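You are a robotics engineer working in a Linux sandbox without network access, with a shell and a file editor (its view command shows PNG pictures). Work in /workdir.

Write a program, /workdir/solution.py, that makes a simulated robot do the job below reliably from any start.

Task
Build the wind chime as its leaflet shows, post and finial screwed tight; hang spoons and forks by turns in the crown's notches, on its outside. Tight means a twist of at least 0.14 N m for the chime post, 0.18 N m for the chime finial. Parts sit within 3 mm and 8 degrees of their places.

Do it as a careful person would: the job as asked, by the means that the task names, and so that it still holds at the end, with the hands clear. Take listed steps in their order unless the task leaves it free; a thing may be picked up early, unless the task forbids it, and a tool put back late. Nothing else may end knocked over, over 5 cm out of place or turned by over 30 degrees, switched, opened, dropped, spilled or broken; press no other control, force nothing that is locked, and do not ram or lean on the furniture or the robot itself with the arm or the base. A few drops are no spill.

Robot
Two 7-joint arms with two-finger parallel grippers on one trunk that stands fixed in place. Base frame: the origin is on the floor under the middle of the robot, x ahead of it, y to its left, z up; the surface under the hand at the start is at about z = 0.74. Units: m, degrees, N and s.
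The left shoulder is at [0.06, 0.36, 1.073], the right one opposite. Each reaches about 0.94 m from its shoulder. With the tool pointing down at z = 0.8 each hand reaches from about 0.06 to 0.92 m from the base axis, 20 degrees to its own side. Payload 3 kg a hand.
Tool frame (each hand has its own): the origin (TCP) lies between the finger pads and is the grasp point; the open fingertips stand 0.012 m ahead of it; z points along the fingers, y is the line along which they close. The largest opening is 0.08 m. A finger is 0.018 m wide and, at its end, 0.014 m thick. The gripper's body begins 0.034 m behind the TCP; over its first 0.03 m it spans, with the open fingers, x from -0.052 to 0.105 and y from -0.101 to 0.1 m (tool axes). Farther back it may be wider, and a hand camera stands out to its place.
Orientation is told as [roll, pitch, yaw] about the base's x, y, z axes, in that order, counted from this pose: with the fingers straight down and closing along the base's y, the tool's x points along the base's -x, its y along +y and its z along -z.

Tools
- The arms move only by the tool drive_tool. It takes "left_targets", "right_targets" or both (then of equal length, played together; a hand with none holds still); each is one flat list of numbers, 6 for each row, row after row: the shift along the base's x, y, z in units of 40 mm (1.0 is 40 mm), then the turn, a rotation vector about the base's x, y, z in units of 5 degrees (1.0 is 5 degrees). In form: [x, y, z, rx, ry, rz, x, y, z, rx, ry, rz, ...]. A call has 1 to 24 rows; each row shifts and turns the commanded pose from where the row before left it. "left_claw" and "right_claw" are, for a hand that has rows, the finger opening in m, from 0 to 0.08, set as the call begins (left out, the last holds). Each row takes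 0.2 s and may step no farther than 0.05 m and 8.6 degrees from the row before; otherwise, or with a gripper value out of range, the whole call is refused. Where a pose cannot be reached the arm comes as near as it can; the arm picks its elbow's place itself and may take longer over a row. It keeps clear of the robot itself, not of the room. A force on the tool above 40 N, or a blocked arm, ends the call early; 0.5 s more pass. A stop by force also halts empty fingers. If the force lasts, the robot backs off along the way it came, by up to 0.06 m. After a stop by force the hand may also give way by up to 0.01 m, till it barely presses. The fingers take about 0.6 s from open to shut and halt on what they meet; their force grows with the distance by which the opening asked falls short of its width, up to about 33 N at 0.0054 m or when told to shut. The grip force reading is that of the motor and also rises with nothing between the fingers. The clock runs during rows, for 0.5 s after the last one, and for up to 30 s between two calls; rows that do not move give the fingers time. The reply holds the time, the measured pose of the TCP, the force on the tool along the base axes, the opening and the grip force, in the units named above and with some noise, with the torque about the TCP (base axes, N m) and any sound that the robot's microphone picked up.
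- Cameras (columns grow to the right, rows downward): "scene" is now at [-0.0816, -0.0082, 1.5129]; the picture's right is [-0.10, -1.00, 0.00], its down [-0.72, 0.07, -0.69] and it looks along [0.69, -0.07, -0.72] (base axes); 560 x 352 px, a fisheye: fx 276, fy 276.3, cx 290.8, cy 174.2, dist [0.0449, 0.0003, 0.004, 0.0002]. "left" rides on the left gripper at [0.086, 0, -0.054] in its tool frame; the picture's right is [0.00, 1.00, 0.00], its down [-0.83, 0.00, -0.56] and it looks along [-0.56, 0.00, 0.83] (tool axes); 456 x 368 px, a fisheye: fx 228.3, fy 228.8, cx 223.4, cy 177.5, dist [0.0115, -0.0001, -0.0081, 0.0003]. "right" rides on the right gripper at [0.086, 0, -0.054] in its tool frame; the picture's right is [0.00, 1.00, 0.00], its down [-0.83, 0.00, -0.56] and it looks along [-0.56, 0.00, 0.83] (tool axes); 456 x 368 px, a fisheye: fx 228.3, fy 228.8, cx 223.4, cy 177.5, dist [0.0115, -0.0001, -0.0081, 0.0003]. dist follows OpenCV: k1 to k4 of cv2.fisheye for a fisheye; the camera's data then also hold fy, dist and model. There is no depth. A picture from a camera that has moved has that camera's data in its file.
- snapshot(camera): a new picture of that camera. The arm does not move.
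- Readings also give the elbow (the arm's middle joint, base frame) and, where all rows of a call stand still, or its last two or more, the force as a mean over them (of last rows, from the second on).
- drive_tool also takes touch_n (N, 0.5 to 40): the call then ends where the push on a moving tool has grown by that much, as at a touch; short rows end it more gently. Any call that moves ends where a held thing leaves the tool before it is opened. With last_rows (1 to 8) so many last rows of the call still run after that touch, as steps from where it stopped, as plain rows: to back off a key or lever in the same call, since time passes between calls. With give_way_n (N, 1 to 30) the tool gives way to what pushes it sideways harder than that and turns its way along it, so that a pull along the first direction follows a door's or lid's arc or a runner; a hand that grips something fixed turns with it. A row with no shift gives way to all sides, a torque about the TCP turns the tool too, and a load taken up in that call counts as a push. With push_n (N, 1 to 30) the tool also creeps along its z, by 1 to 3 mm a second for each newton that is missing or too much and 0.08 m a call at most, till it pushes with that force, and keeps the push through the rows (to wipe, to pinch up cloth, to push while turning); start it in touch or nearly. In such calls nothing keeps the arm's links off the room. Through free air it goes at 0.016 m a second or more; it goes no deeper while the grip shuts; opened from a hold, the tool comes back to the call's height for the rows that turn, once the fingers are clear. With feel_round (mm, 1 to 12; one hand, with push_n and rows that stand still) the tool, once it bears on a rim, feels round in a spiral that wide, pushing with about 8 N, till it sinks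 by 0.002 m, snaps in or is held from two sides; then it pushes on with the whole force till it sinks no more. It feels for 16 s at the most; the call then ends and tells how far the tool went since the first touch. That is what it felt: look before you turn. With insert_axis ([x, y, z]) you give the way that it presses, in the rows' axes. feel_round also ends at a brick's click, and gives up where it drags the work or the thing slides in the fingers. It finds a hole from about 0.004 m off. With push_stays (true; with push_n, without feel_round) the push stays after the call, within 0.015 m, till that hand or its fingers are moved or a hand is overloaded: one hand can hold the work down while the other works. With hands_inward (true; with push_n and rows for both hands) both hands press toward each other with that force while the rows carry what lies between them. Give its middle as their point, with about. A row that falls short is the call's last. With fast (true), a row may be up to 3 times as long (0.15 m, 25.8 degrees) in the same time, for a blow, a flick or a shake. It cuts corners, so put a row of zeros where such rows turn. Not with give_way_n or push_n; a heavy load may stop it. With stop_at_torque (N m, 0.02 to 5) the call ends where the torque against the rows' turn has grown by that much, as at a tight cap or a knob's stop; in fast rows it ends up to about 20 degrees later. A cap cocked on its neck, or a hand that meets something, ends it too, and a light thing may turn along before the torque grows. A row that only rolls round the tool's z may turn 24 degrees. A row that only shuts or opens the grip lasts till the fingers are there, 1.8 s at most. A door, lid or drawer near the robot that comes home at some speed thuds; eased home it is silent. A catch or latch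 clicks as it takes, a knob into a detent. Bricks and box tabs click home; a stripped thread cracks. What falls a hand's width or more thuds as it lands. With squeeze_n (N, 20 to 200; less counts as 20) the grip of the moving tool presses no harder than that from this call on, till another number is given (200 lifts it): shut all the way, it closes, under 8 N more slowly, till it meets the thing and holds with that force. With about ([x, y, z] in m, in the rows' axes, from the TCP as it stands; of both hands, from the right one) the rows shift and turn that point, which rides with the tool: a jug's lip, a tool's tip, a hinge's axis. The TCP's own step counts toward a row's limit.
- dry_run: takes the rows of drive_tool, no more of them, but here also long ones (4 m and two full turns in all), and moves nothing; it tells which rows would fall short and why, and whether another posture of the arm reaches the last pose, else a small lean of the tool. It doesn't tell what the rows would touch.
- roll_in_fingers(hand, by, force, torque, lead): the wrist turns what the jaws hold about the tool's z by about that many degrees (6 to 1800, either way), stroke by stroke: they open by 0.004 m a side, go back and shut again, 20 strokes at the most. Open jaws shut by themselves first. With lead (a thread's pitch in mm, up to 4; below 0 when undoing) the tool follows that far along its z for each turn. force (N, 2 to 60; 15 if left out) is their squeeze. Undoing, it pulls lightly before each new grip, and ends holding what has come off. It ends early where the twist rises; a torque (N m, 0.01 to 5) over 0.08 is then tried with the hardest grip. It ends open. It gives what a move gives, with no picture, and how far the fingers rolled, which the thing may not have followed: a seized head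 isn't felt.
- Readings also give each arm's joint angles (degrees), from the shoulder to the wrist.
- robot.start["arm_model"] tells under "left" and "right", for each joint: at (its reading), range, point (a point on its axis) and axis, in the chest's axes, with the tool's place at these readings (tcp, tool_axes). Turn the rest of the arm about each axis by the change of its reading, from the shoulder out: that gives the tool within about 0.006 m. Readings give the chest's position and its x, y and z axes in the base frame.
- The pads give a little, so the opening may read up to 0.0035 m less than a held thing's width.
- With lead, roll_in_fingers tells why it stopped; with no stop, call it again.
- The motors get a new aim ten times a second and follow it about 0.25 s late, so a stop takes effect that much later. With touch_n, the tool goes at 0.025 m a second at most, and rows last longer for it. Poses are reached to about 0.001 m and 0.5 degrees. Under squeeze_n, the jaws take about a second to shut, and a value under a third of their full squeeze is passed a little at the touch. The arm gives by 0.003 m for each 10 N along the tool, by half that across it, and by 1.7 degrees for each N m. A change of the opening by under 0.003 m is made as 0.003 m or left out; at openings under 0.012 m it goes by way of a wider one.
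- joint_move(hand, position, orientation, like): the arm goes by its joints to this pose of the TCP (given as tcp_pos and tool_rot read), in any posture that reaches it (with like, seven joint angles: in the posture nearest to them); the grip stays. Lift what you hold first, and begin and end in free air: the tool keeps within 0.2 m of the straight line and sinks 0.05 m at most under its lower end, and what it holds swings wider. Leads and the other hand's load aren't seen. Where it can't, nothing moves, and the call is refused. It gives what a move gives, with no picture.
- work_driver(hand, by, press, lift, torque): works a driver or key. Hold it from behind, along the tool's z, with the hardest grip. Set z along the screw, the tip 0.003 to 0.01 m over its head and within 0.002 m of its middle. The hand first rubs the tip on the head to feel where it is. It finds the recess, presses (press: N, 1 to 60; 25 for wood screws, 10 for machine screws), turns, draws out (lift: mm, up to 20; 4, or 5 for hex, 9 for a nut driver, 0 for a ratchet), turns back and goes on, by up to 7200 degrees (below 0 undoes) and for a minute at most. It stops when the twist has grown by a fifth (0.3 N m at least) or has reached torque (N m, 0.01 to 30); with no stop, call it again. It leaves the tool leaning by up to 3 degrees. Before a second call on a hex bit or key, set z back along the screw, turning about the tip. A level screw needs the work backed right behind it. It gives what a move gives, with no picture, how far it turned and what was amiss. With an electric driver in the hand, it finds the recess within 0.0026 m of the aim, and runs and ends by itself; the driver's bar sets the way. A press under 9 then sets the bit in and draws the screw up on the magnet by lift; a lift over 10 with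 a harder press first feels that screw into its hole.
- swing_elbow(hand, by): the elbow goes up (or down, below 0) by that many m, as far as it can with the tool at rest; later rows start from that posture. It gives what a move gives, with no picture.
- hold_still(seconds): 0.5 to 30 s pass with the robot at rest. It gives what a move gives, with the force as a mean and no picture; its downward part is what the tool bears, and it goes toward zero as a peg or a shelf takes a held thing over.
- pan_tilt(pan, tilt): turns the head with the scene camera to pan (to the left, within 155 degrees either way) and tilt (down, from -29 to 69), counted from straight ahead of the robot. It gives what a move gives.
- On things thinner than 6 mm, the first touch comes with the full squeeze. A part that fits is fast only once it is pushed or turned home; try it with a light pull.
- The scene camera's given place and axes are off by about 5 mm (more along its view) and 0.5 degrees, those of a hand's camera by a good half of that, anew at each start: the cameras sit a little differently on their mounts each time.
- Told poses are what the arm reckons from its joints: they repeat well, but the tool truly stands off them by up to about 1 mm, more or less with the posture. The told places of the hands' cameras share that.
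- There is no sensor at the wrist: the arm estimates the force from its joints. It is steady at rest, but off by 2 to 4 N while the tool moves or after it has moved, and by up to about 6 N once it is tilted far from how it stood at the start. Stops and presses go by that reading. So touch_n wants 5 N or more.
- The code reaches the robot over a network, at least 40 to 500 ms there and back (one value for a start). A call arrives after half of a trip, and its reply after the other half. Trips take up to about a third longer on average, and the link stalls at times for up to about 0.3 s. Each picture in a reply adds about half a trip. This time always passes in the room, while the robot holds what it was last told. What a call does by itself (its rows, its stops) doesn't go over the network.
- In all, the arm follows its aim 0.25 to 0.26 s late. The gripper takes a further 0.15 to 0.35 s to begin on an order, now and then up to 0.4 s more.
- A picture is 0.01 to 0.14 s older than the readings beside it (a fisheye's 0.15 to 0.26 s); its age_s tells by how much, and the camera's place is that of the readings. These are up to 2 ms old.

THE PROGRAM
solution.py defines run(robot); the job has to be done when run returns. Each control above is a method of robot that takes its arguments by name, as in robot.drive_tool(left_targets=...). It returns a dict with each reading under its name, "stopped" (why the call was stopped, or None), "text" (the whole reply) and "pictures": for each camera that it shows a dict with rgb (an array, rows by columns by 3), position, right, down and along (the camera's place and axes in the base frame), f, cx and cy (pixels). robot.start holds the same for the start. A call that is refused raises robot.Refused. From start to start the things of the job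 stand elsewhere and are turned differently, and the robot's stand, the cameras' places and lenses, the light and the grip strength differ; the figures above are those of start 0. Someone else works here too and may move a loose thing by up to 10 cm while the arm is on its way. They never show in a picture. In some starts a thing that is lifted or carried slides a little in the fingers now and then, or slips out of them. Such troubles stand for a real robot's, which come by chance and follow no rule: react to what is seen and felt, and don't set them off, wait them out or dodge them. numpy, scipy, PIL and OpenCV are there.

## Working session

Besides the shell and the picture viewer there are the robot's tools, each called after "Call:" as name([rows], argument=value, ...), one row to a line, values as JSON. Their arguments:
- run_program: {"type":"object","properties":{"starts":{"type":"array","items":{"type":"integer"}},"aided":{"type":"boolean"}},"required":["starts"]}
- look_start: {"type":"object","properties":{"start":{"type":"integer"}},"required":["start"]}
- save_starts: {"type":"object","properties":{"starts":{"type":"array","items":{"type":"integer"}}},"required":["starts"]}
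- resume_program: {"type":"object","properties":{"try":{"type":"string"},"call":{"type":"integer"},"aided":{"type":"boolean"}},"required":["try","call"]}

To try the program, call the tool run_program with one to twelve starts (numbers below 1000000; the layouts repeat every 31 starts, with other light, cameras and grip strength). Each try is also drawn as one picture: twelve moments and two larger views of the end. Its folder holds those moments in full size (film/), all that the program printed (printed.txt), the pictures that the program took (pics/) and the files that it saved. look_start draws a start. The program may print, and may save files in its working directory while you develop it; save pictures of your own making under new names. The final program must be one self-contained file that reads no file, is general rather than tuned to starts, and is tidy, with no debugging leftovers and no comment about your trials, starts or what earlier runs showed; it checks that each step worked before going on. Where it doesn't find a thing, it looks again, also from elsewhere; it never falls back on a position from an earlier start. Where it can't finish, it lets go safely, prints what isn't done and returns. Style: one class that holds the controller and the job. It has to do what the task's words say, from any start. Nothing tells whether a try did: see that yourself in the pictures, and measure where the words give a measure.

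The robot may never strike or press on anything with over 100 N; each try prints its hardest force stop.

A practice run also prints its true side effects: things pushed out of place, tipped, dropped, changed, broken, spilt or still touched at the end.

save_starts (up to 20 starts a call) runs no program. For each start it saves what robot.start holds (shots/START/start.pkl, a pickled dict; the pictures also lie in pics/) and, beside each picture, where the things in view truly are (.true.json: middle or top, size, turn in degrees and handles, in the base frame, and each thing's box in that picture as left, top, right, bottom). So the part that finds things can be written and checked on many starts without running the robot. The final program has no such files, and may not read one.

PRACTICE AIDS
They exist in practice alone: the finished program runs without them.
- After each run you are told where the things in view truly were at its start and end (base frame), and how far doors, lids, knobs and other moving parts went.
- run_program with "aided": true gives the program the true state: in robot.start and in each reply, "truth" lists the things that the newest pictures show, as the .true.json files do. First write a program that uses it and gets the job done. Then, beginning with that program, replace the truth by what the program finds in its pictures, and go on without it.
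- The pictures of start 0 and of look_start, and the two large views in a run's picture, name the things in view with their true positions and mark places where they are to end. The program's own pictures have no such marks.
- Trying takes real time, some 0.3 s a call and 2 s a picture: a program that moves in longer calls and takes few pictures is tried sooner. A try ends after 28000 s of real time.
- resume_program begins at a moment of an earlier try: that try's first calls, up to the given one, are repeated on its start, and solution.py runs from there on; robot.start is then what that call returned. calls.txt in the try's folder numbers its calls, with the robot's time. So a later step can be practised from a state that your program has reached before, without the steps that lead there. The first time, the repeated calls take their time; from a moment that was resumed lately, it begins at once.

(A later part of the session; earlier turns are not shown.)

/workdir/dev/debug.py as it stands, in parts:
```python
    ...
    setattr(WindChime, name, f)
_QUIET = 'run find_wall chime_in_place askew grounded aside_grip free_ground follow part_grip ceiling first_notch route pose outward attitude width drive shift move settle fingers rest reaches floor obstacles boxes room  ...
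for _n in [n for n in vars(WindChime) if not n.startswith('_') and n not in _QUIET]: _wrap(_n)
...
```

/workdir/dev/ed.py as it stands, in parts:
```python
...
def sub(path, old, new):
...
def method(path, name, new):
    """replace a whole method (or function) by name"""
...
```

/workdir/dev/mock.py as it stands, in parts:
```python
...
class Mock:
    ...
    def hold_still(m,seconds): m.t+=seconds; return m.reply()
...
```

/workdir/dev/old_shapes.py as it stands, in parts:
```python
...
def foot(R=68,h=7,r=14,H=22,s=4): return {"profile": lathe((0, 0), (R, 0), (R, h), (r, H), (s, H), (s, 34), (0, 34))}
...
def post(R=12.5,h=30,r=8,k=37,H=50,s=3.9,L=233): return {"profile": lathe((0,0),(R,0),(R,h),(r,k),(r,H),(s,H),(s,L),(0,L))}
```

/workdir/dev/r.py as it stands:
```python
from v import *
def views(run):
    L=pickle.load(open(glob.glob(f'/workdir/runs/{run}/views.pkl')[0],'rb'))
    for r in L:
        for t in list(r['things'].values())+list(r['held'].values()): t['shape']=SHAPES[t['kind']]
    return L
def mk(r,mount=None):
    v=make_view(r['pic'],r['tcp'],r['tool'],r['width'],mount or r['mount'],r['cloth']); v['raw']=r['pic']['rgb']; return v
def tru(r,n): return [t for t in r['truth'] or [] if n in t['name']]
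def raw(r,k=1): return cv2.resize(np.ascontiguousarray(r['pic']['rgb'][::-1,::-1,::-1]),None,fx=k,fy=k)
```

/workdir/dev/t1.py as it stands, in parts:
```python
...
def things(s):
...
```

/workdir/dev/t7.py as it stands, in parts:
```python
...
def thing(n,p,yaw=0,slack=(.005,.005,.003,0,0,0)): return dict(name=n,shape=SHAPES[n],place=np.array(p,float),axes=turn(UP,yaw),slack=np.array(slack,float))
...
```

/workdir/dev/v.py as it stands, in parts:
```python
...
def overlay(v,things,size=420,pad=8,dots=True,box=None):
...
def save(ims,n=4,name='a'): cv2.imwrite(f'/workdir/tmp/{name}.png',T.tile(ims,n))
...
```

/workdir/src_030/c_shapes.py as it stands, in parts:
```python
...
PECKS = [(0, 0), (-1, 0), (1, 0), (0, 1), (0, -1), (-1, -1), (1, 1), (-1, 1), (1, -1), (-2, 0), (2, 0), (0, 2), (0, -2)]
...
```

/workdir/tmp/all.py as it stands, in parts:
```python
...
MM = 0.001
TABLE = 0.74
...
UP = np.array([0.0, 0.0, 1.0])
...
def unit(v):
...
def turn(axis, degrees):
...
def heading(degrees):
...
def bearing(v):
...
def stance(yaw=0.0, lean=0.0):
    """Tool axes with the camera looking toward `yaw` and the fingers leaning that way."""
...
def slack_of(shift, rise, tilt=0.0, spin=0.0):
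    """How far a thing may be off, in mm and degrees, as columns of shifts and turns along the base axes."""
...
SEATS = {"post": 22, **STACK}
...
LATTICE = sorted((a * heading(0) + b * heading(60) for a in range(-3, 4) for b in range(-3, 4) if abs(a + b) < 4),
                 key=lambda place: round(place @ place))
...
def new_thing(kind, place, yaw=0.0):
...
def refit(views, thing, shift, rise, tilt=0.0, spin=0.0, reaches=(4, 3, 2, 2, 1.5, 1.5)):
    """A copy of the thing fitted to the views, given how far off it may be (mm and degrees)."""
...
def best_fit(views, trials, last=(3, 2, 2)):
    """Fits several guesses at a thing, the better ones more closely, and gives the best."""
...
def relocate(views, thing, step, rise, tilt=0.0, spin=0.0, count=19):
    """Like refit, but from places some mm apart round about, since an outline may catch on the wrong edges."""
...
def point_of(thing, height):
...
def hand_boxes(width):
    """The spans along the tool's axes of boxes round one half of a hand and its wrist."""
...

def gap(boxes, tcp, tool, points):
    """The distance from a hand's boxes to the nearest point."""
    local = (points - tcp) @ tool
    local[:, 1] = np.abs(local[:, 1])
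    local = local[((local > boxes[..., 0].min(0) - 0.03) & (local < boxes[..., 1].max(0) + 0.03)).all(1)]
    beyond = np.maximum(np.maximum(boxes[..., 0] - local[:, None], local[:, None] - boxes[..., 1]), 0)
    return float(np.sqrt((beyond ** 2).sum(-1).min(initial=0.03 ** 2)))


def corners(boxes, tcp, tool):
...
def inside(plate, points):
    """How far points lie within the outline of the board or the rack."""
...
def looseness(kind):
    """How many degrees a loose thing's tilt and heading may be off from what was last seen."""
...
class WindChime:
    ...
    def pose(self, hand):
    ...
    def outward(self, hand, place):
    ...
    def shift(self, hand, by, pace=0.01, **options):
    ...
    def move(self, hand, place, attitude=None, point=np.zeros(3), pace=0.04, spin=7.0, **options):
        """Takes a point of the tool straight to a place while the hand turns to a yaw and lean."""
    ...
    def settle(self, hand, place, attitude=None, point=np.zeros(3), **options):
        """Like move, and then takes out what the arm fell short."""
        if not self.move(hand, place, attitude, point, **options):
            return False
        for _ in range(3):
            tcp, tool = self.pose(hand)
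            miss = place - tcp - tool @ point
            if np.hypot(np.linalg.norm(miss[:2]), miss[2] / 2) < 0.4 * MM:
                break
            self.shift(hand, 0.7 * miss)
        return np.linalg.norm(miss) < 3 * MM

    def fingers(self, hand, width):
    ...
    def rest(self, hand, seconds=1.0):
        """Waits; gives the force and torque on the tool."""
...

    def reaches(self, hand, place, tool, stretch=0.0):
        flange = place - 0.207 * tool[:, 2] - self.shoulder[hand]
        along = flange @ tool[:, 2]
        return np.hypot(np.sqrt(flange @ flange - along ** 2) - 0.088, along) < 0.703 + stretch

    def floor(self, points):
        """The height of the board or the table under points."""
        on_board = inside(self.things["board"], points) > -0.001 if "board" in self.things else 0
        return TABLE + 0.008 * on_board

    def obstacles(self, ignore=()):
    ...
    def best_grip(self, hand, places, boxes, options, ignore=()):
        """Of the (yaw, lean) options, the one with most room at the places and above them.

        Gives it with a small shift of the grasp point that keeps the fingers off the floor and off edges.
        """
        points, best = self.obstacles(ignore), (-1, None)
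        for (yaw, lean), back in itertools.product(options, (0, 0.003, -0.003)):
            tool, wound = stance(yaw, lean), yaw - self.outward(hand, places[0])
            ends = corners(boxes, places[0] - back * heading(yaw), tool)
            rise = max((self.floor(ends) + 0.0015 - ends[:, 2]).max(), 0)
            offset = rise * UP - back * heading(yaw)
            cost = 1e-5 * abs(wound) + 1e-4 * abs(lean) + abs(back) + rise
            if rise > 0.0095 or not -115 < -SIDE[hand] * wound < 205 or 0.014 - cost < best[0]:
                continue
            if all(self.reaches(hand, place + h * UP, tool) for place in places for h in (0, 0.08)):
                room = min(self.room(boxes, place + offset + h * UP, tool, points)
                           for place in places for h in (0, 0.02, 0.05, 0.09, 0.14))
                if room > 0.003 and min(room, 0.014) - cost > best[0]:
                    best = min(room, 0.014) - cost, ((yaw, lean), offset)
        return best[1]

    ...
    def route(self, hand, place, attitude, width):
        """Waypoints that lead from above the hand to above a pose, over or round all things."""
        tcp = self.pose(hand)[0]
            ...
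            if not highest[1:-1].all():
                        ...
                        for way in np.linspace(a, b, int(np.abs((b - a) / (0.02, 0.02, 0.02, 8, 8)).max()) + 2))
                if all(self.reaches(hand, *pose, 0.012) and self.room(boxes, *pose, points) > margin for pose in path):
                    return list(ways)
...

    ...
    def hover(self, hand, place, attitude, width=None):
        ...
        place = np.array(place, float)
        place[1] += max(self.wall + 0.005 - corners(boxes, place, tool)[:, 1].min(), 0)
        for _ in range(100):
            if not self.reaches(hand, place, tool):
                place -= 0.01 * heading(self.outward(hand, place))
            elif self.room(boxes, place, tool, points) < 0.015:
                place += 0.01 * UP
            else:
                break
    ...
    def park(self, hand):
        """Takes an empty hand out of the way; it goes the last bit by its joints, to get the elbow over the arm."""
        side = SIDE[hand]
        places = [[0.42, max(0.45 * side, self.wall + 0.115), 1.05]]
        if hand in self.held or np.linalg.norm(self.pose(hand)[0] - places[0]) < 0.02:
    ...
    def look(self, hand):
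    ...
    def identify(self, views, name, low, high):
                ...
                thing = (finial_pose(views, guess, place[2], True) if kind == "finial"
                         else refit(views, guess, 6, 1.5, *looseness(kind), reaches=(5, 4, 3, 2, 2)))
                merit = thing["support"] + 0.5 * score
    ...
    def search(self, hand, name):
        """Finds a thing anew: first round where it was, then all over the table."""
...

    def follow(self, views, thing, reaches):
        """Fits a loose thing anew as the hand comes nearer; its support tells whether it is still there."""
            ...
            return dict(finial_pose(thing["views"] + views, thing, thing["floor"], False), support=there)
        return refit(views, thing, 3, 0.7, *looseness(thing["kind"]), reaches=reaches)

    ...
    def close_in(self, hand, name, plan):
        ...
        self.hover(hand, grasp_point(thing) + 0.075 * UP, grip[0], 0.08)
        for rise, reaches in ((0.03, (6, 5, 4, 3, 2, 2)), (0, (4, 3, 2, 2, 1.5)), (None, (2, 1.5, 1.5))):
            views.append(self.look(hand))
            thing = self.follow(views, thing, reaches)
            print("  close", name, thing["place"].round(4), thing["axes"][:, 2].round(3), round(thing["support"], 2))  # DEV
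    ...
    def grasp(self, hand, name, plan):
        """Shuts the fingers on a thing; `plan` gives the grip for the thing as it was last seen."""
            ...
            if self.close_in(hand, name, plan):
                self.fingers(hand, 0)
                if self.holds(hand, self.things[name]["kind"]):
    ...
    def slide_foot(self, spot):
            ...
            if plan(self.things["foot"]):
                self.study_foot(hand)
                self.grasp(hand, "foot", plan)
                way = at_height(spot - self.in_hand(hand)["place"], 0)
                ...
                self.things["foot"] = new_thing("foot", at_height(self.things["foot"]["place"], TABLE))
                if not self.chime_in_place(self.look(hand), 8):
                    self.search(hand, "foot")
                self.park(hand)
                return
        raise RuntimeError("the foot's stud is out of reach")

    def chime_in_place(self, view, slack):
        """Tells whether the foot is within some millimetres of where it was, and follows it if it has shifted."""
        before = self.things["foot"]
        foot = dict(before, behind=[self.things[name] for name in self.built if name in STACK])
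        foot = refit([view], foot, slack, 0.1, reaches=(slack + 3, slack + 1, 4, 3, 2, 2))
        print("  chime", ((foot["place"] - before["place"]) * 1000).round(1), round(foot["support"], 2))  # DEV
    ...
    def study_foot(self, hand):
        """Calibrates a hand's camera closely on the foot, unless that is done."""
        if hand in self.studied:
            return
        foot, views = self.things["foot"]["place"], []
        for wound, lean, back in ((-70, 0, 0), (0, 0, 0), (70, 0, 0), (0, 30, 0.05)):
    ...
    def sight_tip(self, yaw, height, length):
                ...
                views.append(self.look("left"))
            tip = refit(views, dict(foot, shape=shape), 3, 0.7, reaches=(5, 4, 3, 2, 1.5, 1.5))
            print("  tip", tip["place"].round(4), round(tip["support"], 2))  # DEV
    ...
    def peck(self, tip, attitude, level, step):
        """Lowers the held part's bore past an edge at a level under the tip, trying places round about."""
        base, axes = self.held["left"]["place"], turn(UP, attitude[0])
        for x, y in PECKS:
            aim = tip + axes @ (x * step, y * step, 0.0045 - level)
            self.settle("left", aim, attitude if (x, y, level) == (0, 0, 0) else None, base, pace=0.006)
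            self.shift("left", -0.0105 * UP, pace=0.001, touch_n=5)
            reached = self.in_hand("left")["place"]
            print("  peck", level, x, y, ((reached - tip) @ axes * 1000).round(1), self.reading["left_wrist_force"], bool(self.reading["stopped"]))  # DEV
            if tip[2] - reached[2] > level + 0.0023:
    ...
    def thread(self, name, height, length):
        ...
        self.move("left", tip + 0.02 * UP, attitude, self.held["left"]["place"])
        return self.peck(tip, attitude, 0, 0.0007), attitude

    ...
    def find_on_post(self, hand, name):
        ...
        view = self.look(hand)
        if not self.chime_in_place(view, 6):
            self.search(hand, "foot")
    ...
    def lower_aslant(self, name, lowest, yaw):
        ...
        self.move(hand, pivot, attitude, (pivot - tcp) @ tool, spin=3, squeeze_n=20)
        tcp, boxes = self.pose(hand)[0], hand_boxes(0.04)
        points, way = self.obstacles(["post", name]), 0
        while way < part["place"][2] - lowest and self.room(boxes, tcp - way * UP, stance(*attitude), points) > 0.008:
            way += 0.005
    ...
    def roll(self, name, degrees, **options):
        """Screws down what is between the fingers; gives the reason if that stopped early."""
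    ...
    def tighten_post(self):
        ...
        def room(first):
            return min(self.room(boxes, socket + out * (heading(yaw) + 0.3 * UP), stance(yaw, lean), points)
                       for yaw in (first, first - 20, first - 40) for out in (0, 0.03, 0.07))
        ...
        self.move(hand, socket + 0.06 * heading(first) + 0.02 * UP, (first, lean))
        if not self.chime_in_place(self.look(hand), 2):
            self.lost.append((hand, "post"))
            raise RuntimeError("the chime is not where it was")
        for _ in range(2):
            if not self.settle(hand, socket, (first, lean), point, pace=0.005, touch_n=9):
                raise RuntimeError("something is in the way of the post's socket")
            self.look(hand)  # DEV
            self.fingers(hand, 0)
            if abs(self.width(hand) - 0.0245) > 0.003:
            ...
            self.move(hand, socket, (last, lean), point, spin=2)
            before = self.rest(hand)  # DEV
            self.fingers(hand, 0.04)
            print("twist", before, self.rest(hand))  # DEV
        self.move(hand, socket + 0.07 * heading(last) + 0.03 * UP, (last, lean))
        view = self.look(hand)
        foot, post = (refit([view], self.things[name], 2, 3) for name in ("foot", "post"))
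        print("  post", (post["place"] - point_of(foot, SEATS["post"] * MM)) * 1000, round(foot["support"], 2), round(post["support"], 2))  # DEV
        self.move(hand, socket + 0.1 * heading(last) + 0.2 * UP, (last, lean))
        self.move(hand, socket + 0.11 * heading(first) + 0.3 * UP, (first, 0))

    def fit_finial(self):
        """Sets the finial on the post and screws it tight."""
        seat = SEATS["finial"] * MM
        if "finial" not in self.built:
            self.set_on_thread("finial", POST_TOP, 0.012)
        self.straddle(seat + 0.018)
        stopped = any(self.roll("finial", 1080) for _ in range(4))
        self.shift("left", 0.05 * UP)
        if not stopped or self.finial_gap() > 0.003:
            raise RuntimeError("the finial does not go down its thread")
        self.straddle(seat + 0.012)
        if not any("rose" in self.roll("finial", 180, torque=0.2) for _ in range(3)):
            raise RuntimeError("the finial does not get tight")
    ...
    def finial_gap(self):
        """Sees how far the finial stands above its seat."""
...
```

```bash
cd /workdir/dev; cat > p11.py <<'E'
from ed import *
# ---- arm model
sub('d_room','''def gap(boxes, tcp, tool, points):''','''def forearm(shoulder, tcp, tool):
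    """The wrist's middle and the forearm's direction, with the elbow over the arm."""
    span = tcp - 0.207 * tool[:, 2] - shoulder
    span -= 0.088 * unit(span - (span @ tool[:, 2]) * tool[:, 2])
    length = np.linalg.norm(span)
    slope = 12 + np.degrees(np.arccos(min((length ** 2 + 0.393 ** 2 - 0.327 ** 2) / (2 * 0.393 * length), 1)))
    return shoulder + span, turn(heading(bearing(span) + 90), slope) @ span / length


def forearm_balls(shoulder, tcp, tool):
    """The middles of balls that fill the forearm, which bulges to one side of the wrist."""
    wrist, along = forearm(shoulder, tcp, tool)
    back_and_aside = [(0, 0), (0, 40), (0, 75), (60, 65), (120, 50), (180, 30), (240, 0)]
    return wrist - MM * np.dot(back_and_aside, [along, unit(np.cross(along, tool[:, 2]))])


def gap(boxes, tcp, tool, points):''')
method('e_robot','reaches','''
    def reaches(self, hand, place, tool, stretch=0.0):
        return np.linalg.norm(forearm(self.shoulder[hand], place, tool)[0] - self.shoulder[hand]) < 0.703 + stretch

    def bends_back(self, hand, place, tool):
        """Tells whether the wrist is straight or bent back; turning there would wind the forearm to its stop."""
        along = forearm(self.shoulder[hand], place, tool)[1]
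        side = heading(self.outward(hand, place) + 90)
        return abs(tool[:, 2] @ side) < 0.26 and np.cross(along, tool[:, 2]) @ side < 0.2
''')
method('e_robot','floor','''
    def floor(self, points, margin=0.001):
        """The height of the board or the table under points."""
        on_board = inside(self.things["board"], points) > -margin if "board" in self.things else 0
        return TABLE + 0.008 * on_board
''')
method('e_robot','room','''
    def off_wall(self, hand, boxes, tcp, tool):
        balls = forearm_balls(self.shoulder[hand], tcp, tool)
        return min(corners(boxes, tcp, tool)[:, 1].min(), balls[:, 1].min() - 0.05) - self.wall

    def room(self, hand, boxes, tcp, tool, points):
        """How far the hand and the forearm stay from the wall and the points."""
        ends, balls = corners(boxes, tcp, tool), forearm_balls(self.shoulder[hand], tcp, tool)
        if (ends[:, 2] < self.floor(ends, 0.004) + 0.0005).any():
            return 0.0
        return min(gap(boxes, tcp, tool, points), self.off_wall(hand, boxes, tcp, tool) + 0.011,
                   spatial.distance.cdist(balls, points[points[:, 2] > 0.8]).min(initial=1) - 0.062)
''')
sub('e_robot','rise = max((self.floor(ends) + 0.0015','rise = max((self.floor(ends, 0.004) + 0.0015')
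sub('e_robot','self.room(boxes, place + offset','self.room(hand, boxes, place + offset')
sub('e_robot','''                if all(self.reaches(hand, *pose, 0.012) and self.room(boxes, *pose, points) > margin for pose in path):''',
'''                if all(self.reaches(hand, *pose, 0.012) and not self.bends_back(hand, *pose)
                       and self.room(hand, boxes, *pose, points) > margin for pose in path):''')
sub('e_robot','''        place[1] += max(self.wall + 0.005 - corners(boxes, place, tool)[:, 1].min(), 0)
        for _ in range(100):
            if not self.reaches(hand, place, tool):
                place -= 0.01 * heading(self.outward(hand, place))
            elif self.room(boxes, place, tool, points) < 0.015:''','''        for _ in range(100):
            if self.off_wall(hand, boxes, place, tool) < 0.005:
                place[1] += 0.005
            elif not self.reaches(hand, place, tool):
                place -= 0.01 * heading(self.outward(hand, place))
            elif self.room(hand, boxes, place, tool, points) < 0.015:''')
sub('e_robot','self.wall + 0.115','self.wall + 0.13')
sub('f_job','and self.room(boxes, tcp - way * UP, stance(*attitude), points) > 0.008:','and self.room(hand, boxes, tcp - way * UP, tool, points) > 0.008:')
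sub('f_job','''        tcp, boxes = self.pose(hand)[0], hand_boxes(0.04)
''','''        (tcp, tool), boxes = self.pose(hand), hand_boxes(0.04)
''')
sub('f_job','min(self.room(boxes, socket','min(self.room(hand, boxes, socket')
# ---- multi-start
sub('e_robot','''else refit(views, guess, 6, 1.5, *looseness(kind), reaches=(5, 4, 3, 2, 2)))''',
 '''else relocate(views, guess, 5, 1.5, *looseness(kind), count=1 if "wires" in guess["shape"] else 19))''')
sub('e_robot','''        return refit(views, thing, 3, 0.7, *looseness(thing["kind"]), reaches=reaches)''',
'''        if len(views) == 1:
            return relocate(views, thing, 3, 0.7, *looseness(thing["kind"]))
        return refit(views, thing, 3, 0.7, *looseness(thing["kind"]))''')
sub('e_robot','def follow(self, views, thing, reaches):','def follow(self, views, thing):')
sub('f_job','''        for rise, reaches in ((0.03, (6, 5, 4, 3, 2, 2)), (0, (4, 3, 2, 2, 1.5)), (None, (2, 1.5, 1.5))):''','''        for rise in (0.03, 0, None):''')
sub('f_job','self.follow(views, thing, reaches)','self.follow(views, thing)')
sub('f_job','''refit([view], foot, slack, 0.1, reaches=(slack + 3, slack + 1, 4, 3, 2, 2))''','''relocate([view], foot, 3, 0.1, count=37)''')
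sub('f_job','''    def chime_in_place(self, view, slack):
        """Tells whether the foot is within some millimetres of where it was''','''    def chime_in_place(self, view):
        """Tells whether the foot is within a centimetre of where it was''')
sub('f_job','self.chime_in_place(self.look(hand), 8)','self.chime_in_place(self.look(hand))')
sub('f_job','self.chime_in_place(self.look(hand), 2)','self.chime_in_place(self.look(hand))')
sub('f_job','self.chime_in_place(view, 6)','self.chime_in_place(view)')
sub('f_job','''tip = refit(views, dict(foot, shape=shape), 3, 0.7, reaches=(5, 4, 3, 2, 1.5, 1.5))''',
 '''tip = refit(views, relocate(views, dict(foot, shape=shape), 2.5, 0.7, count=37), 1, 0.7, reaches=(1.5, 1.5))''')
sub('f_job','''                self.study_foot(hand)
                self.grasp(hand, "foot", plan)''','''                if not self.study_foot(hand):
                    return
                self.grasp(hand, "foot", plan)''')
sub('f_job','''        """Calibrates a hand's camera closely on the foot, unless that is done."""
        if hand in self.studied:
            return
''','''        """Calibrates a hand's camera closely on the foot, unless that is done; looks for a foot that has gone."""
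        if hand in self.studied:
            return True
''')
sub('f_job','''        else:
            self.search(hand, "foot")

    def clear_way''','''        else:
            self.search(hand, "foot")
            self.park(hand)
        return hand in self.studied

    def clear_way''')
# ---- pecks
sub('f_job','''        for x, y in PECKS:
            aim = tip + axes @ (x * step, y * step, 0.0045 - level)
            self.settle("left", aim, attitude if (x, y, level) == (0, 0, 0) else None, base, pace=0.006)''',
'''        for way in LATTICE:
            aim = tip + step * axes @ way + (0.0045 - level) * UP
            self.settle("left", aim, None if level or way.any() else attitude, base, pace=0.006)''')
sub('f_job','print("  peck", level, x, y,','print("  peck", level, way[:2].round(1),')
sub('f_job','self.peck(tip, attitude, 0, 0.0007)','self.peck(tip, attitude, 0, 0.0009)')
# ---- post
sub('f_job','''        for _ in range(2):
            if not self.settle(hand, socket''','''        twists = []
        while len(twists) < 2 or (len(twists) < 4 and max(twists) < 0.16):
            if not self.settle(hand, socket''')
sub('f_job','''            self.look(hand)  # DEV
            self.fingers(hand, 0)''','''            self.fingers(hand, 0)''')
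sub('f_job','''            before = self.rest(hand)  # DEV
            self.fingers(hand, 0.04)
            print("twist", before, self.rest(hand))  # DEV
''','''            loaded = self.twist(hand)
            self.fingers(hand, 0.04)
            twists.append(loaded - self.twist(hand))
            print("twist", twists[-1])  # DEV
''')
sub('f_job','''        foot, post = (refit([view], self.things[name], 2, 3) for name in ("foot", "post"))
        print("  post", (post["place"] - point_of(foot, SEATS["post"] * MM)) * 1000, round(foot["support"], 2), round(post["support"], 2))  # DEV
''','')
sub('f_job','''        self.move(hand, socket + 0.11 * heading(first) + 0.3 * UP, (first, 0))
''','''        self.move(hand, socket + 0.11 * heading(first) + 0.3 * UP, (first, 0))
        if not self.chime_in_place(view):
            self.lost.append((hand, "post"))
            raise RuntimeError("the chime is not where it was")
        if self.post_gap(view) > 0.0015:
            raise RuntimeError("the post does not go down its thread")

    def post_gap(self, view):
        """Sees how far the post stands above its seat."""
        seat = point_of(relocate([view], self.things["foot"], 2, 0.1), SEATS["post"] * MM)
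        fits = [refit([view], new_thing("post", seat + gap * MM * UP), 0.7, 1, reaches=(2, 1.5, 1.5)) for gap in (0, 2, 4)]
        print("  post", [(round((t["place"][2] - seat[2]) * 1000, 1), round(t["support"], 2)) for t in fits])  # DEV
        return max(fits, key=lambda post: post["support"])["place"][2] - seat[2]
''')
method('e_robot','rest','''
    def twist(self, hand):
        """Waits a moment; gives the torque on the tool about the vertical."""
        self.reading = self.robot.hold_still(seconds=1.0)
        return self.reading[hand + "_ft_torque"][2]
''')
sub('f_job','''        stopped = any(self.roll("finial", 1080) for _ in range(4))
        self.shift("left", 0.05 * UP)
        if not stopped or self.finial_gap() > 0.003:''','''        for _ in range(3):
            if self.roll("finial", 1080):
                break
        self.shift("left", 0.05 * UP)
        if self.finial_gap() > 0.0035:''')
E
python p11.py; sed -i "s/_QUIET = 'run /_QUIET = 'run bends_back off_wall twist /" debug.py; cat mall.sh; wc -l mock.py; grep -n 'def \|c\.\w* *=' mock.py | head -40
```

```text
#!/bin/bash
cd /workdir/dev; python mock.py -kTrouble 0 | cut -c1-400 | tee ../tmp/m0.txt | grep -q FAIL && { cat ../tmp/m0.txt; exit; }
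(python mock.py -kTrouble $(seq 1 15) > ../tmp/m1.txt 2>&1 &  python mock.py -kTrouble $(seq 16 30) > ../tmp/m2.txt 2>&1; wait)
cat ../tmp/m[012].txt | grep -v '^$' > ../tmp/m.txt; grep -c . ../tmp/m.txt; head -1 ../tmp/m.txt | cut -c1-100; grep -v '^[0-9]* t[0-9]* n[0-9]* cpu[0-9]* *$' ../tmp/m.txt | cut -c1-240 | head -8
74 mock.py
7:def world(s):
23:    def __init__(m,s):
26:    def reply(m):
33:    def drive_tool(m,**k):
50:    def snapshot(m,camera): m.t+=.5; return dict(pictures={camera:dict(m.start['pictures'][camera],rgb=np.zeros((8,8,3),np.uint8))})
51:    def joint_move(m,hand,position,orientation,like): m.p[hand]=np.array(position); m.R[hand]=stance(); m.yaw[hand]=0.; m.t+=3; return m.reply()
52:    def hold_still(m,seconds): m.t+=seconds; return m.reply()
53:    def roll_in_fingers(m,hand,by,**k): m.t+=abs(by)/18; m.w[hand]=0.034; return dict(m.reply(),stopped='it turns too hard, rose')
56:def trial(s,script=None):
61:    def identify(views,name,*a,**k):
64:    c.identify=identify
```

```bash
cd /workdir/dev; cat > t43.py <<'E'
from r import *
L=views('030_start16'); k=[i for i,r in enumerate(L) if r['stage'].endswith('hang fork 4')]; print(k)
V=[mk(L[i]) for i in k]; th=L[k[0]]['things']; cr=dict(th['crown'],behind=[th['bead 2'],th['dome']]); print(cr['place'],bearing(cr['axes'][:,0]),tru(L[k[0]],'crown'))
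for n in (1,2):
  a=refit(V[:n],cr,2,1,0.3,4,(6,5,4,3,2,1.5)); print(a['place'],bearing(a['axes'][:,0]),a['support'])
  b=best_fit(V[:n],[dict(cr,place=cr['place']+2.5*MM*w,axes=turn(UP,s)@cr['axes'],slack=slack_of(2,1,.3,4),doubt=0) for w in LATTICE[:7] for s in (-8,-4,0,4,8)],(3,2,1.5)); print('  ',b['place'],bearing(b['axes'][:,0]),b['support'])
save([overlay(V[1],[a],440),overlay(V[1],[b],440),overlay(V[2],[b],440,dots=False)],3)
E
python t43.py; grep -h '^  crown' ../runs/030_start{16,17,19}/log.txt | awk '{printf "%s/%s ", $(NF-1),$NF}'
```

```text
[151, 152, 154]
[ 0.6072 -0.0319  0.9196] 25.81485950673274 [{'name': 'copper crown', 'centre': [0.606, -0.03, 0.927], 'size': [0.143, 0.143, 0.018], 'yaw': -108.0, 'tilt': 0, 'foot_top_z': [0.918, 0.936]}]
[ 0.6095 -0.0326  0.9181] 24.804313613416237 0.3920418390178867
   [ 0.6088 -0.0285  0.919 ] 25.570851956410362 0.49094825045978896
[ 0.6069 -0.0318  0.9177] 24.44123869256689 0.3296738485007902
   [ 0.6087 -0.0285  0.9191] 25.41893712638894 0.4173168215345929
25.7/0.6 25.8/0.58 26.0/0.58 25.9/0.55 22.9/0.38 25.1/0.47 24.1/0.46 25.5/0.48 25.9/0.52 26.1/0.5 25.5/0.5 25.6/0.51 24.4/0.4 25.8/0.53 24.8/0.39 24.9/0.35 26.9/0.63 26.8/0.62 27.0/0.6 26.8/0.59 26.9/0.55 26.7/0.48 26.8/0.54 26.9/0.53 26.1/0.57 26.5/0.53 25.1/0.54 26.8/0.55 26.5/0.51 26.5/0.52 26.6/0.42 26.3/0.44 31.2/0.57 31.2/0.57 31.3/0.58 31.2/0.55 31.5/0.57 31.2/0.56 31.2/0.51 31.0/0.5 31.5/0.56 31.6/0.51 31.5/0.51 31.6/0.5 30.8/0.54 31.3/0.51 31.7/0.46 31.4/0.44 
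```

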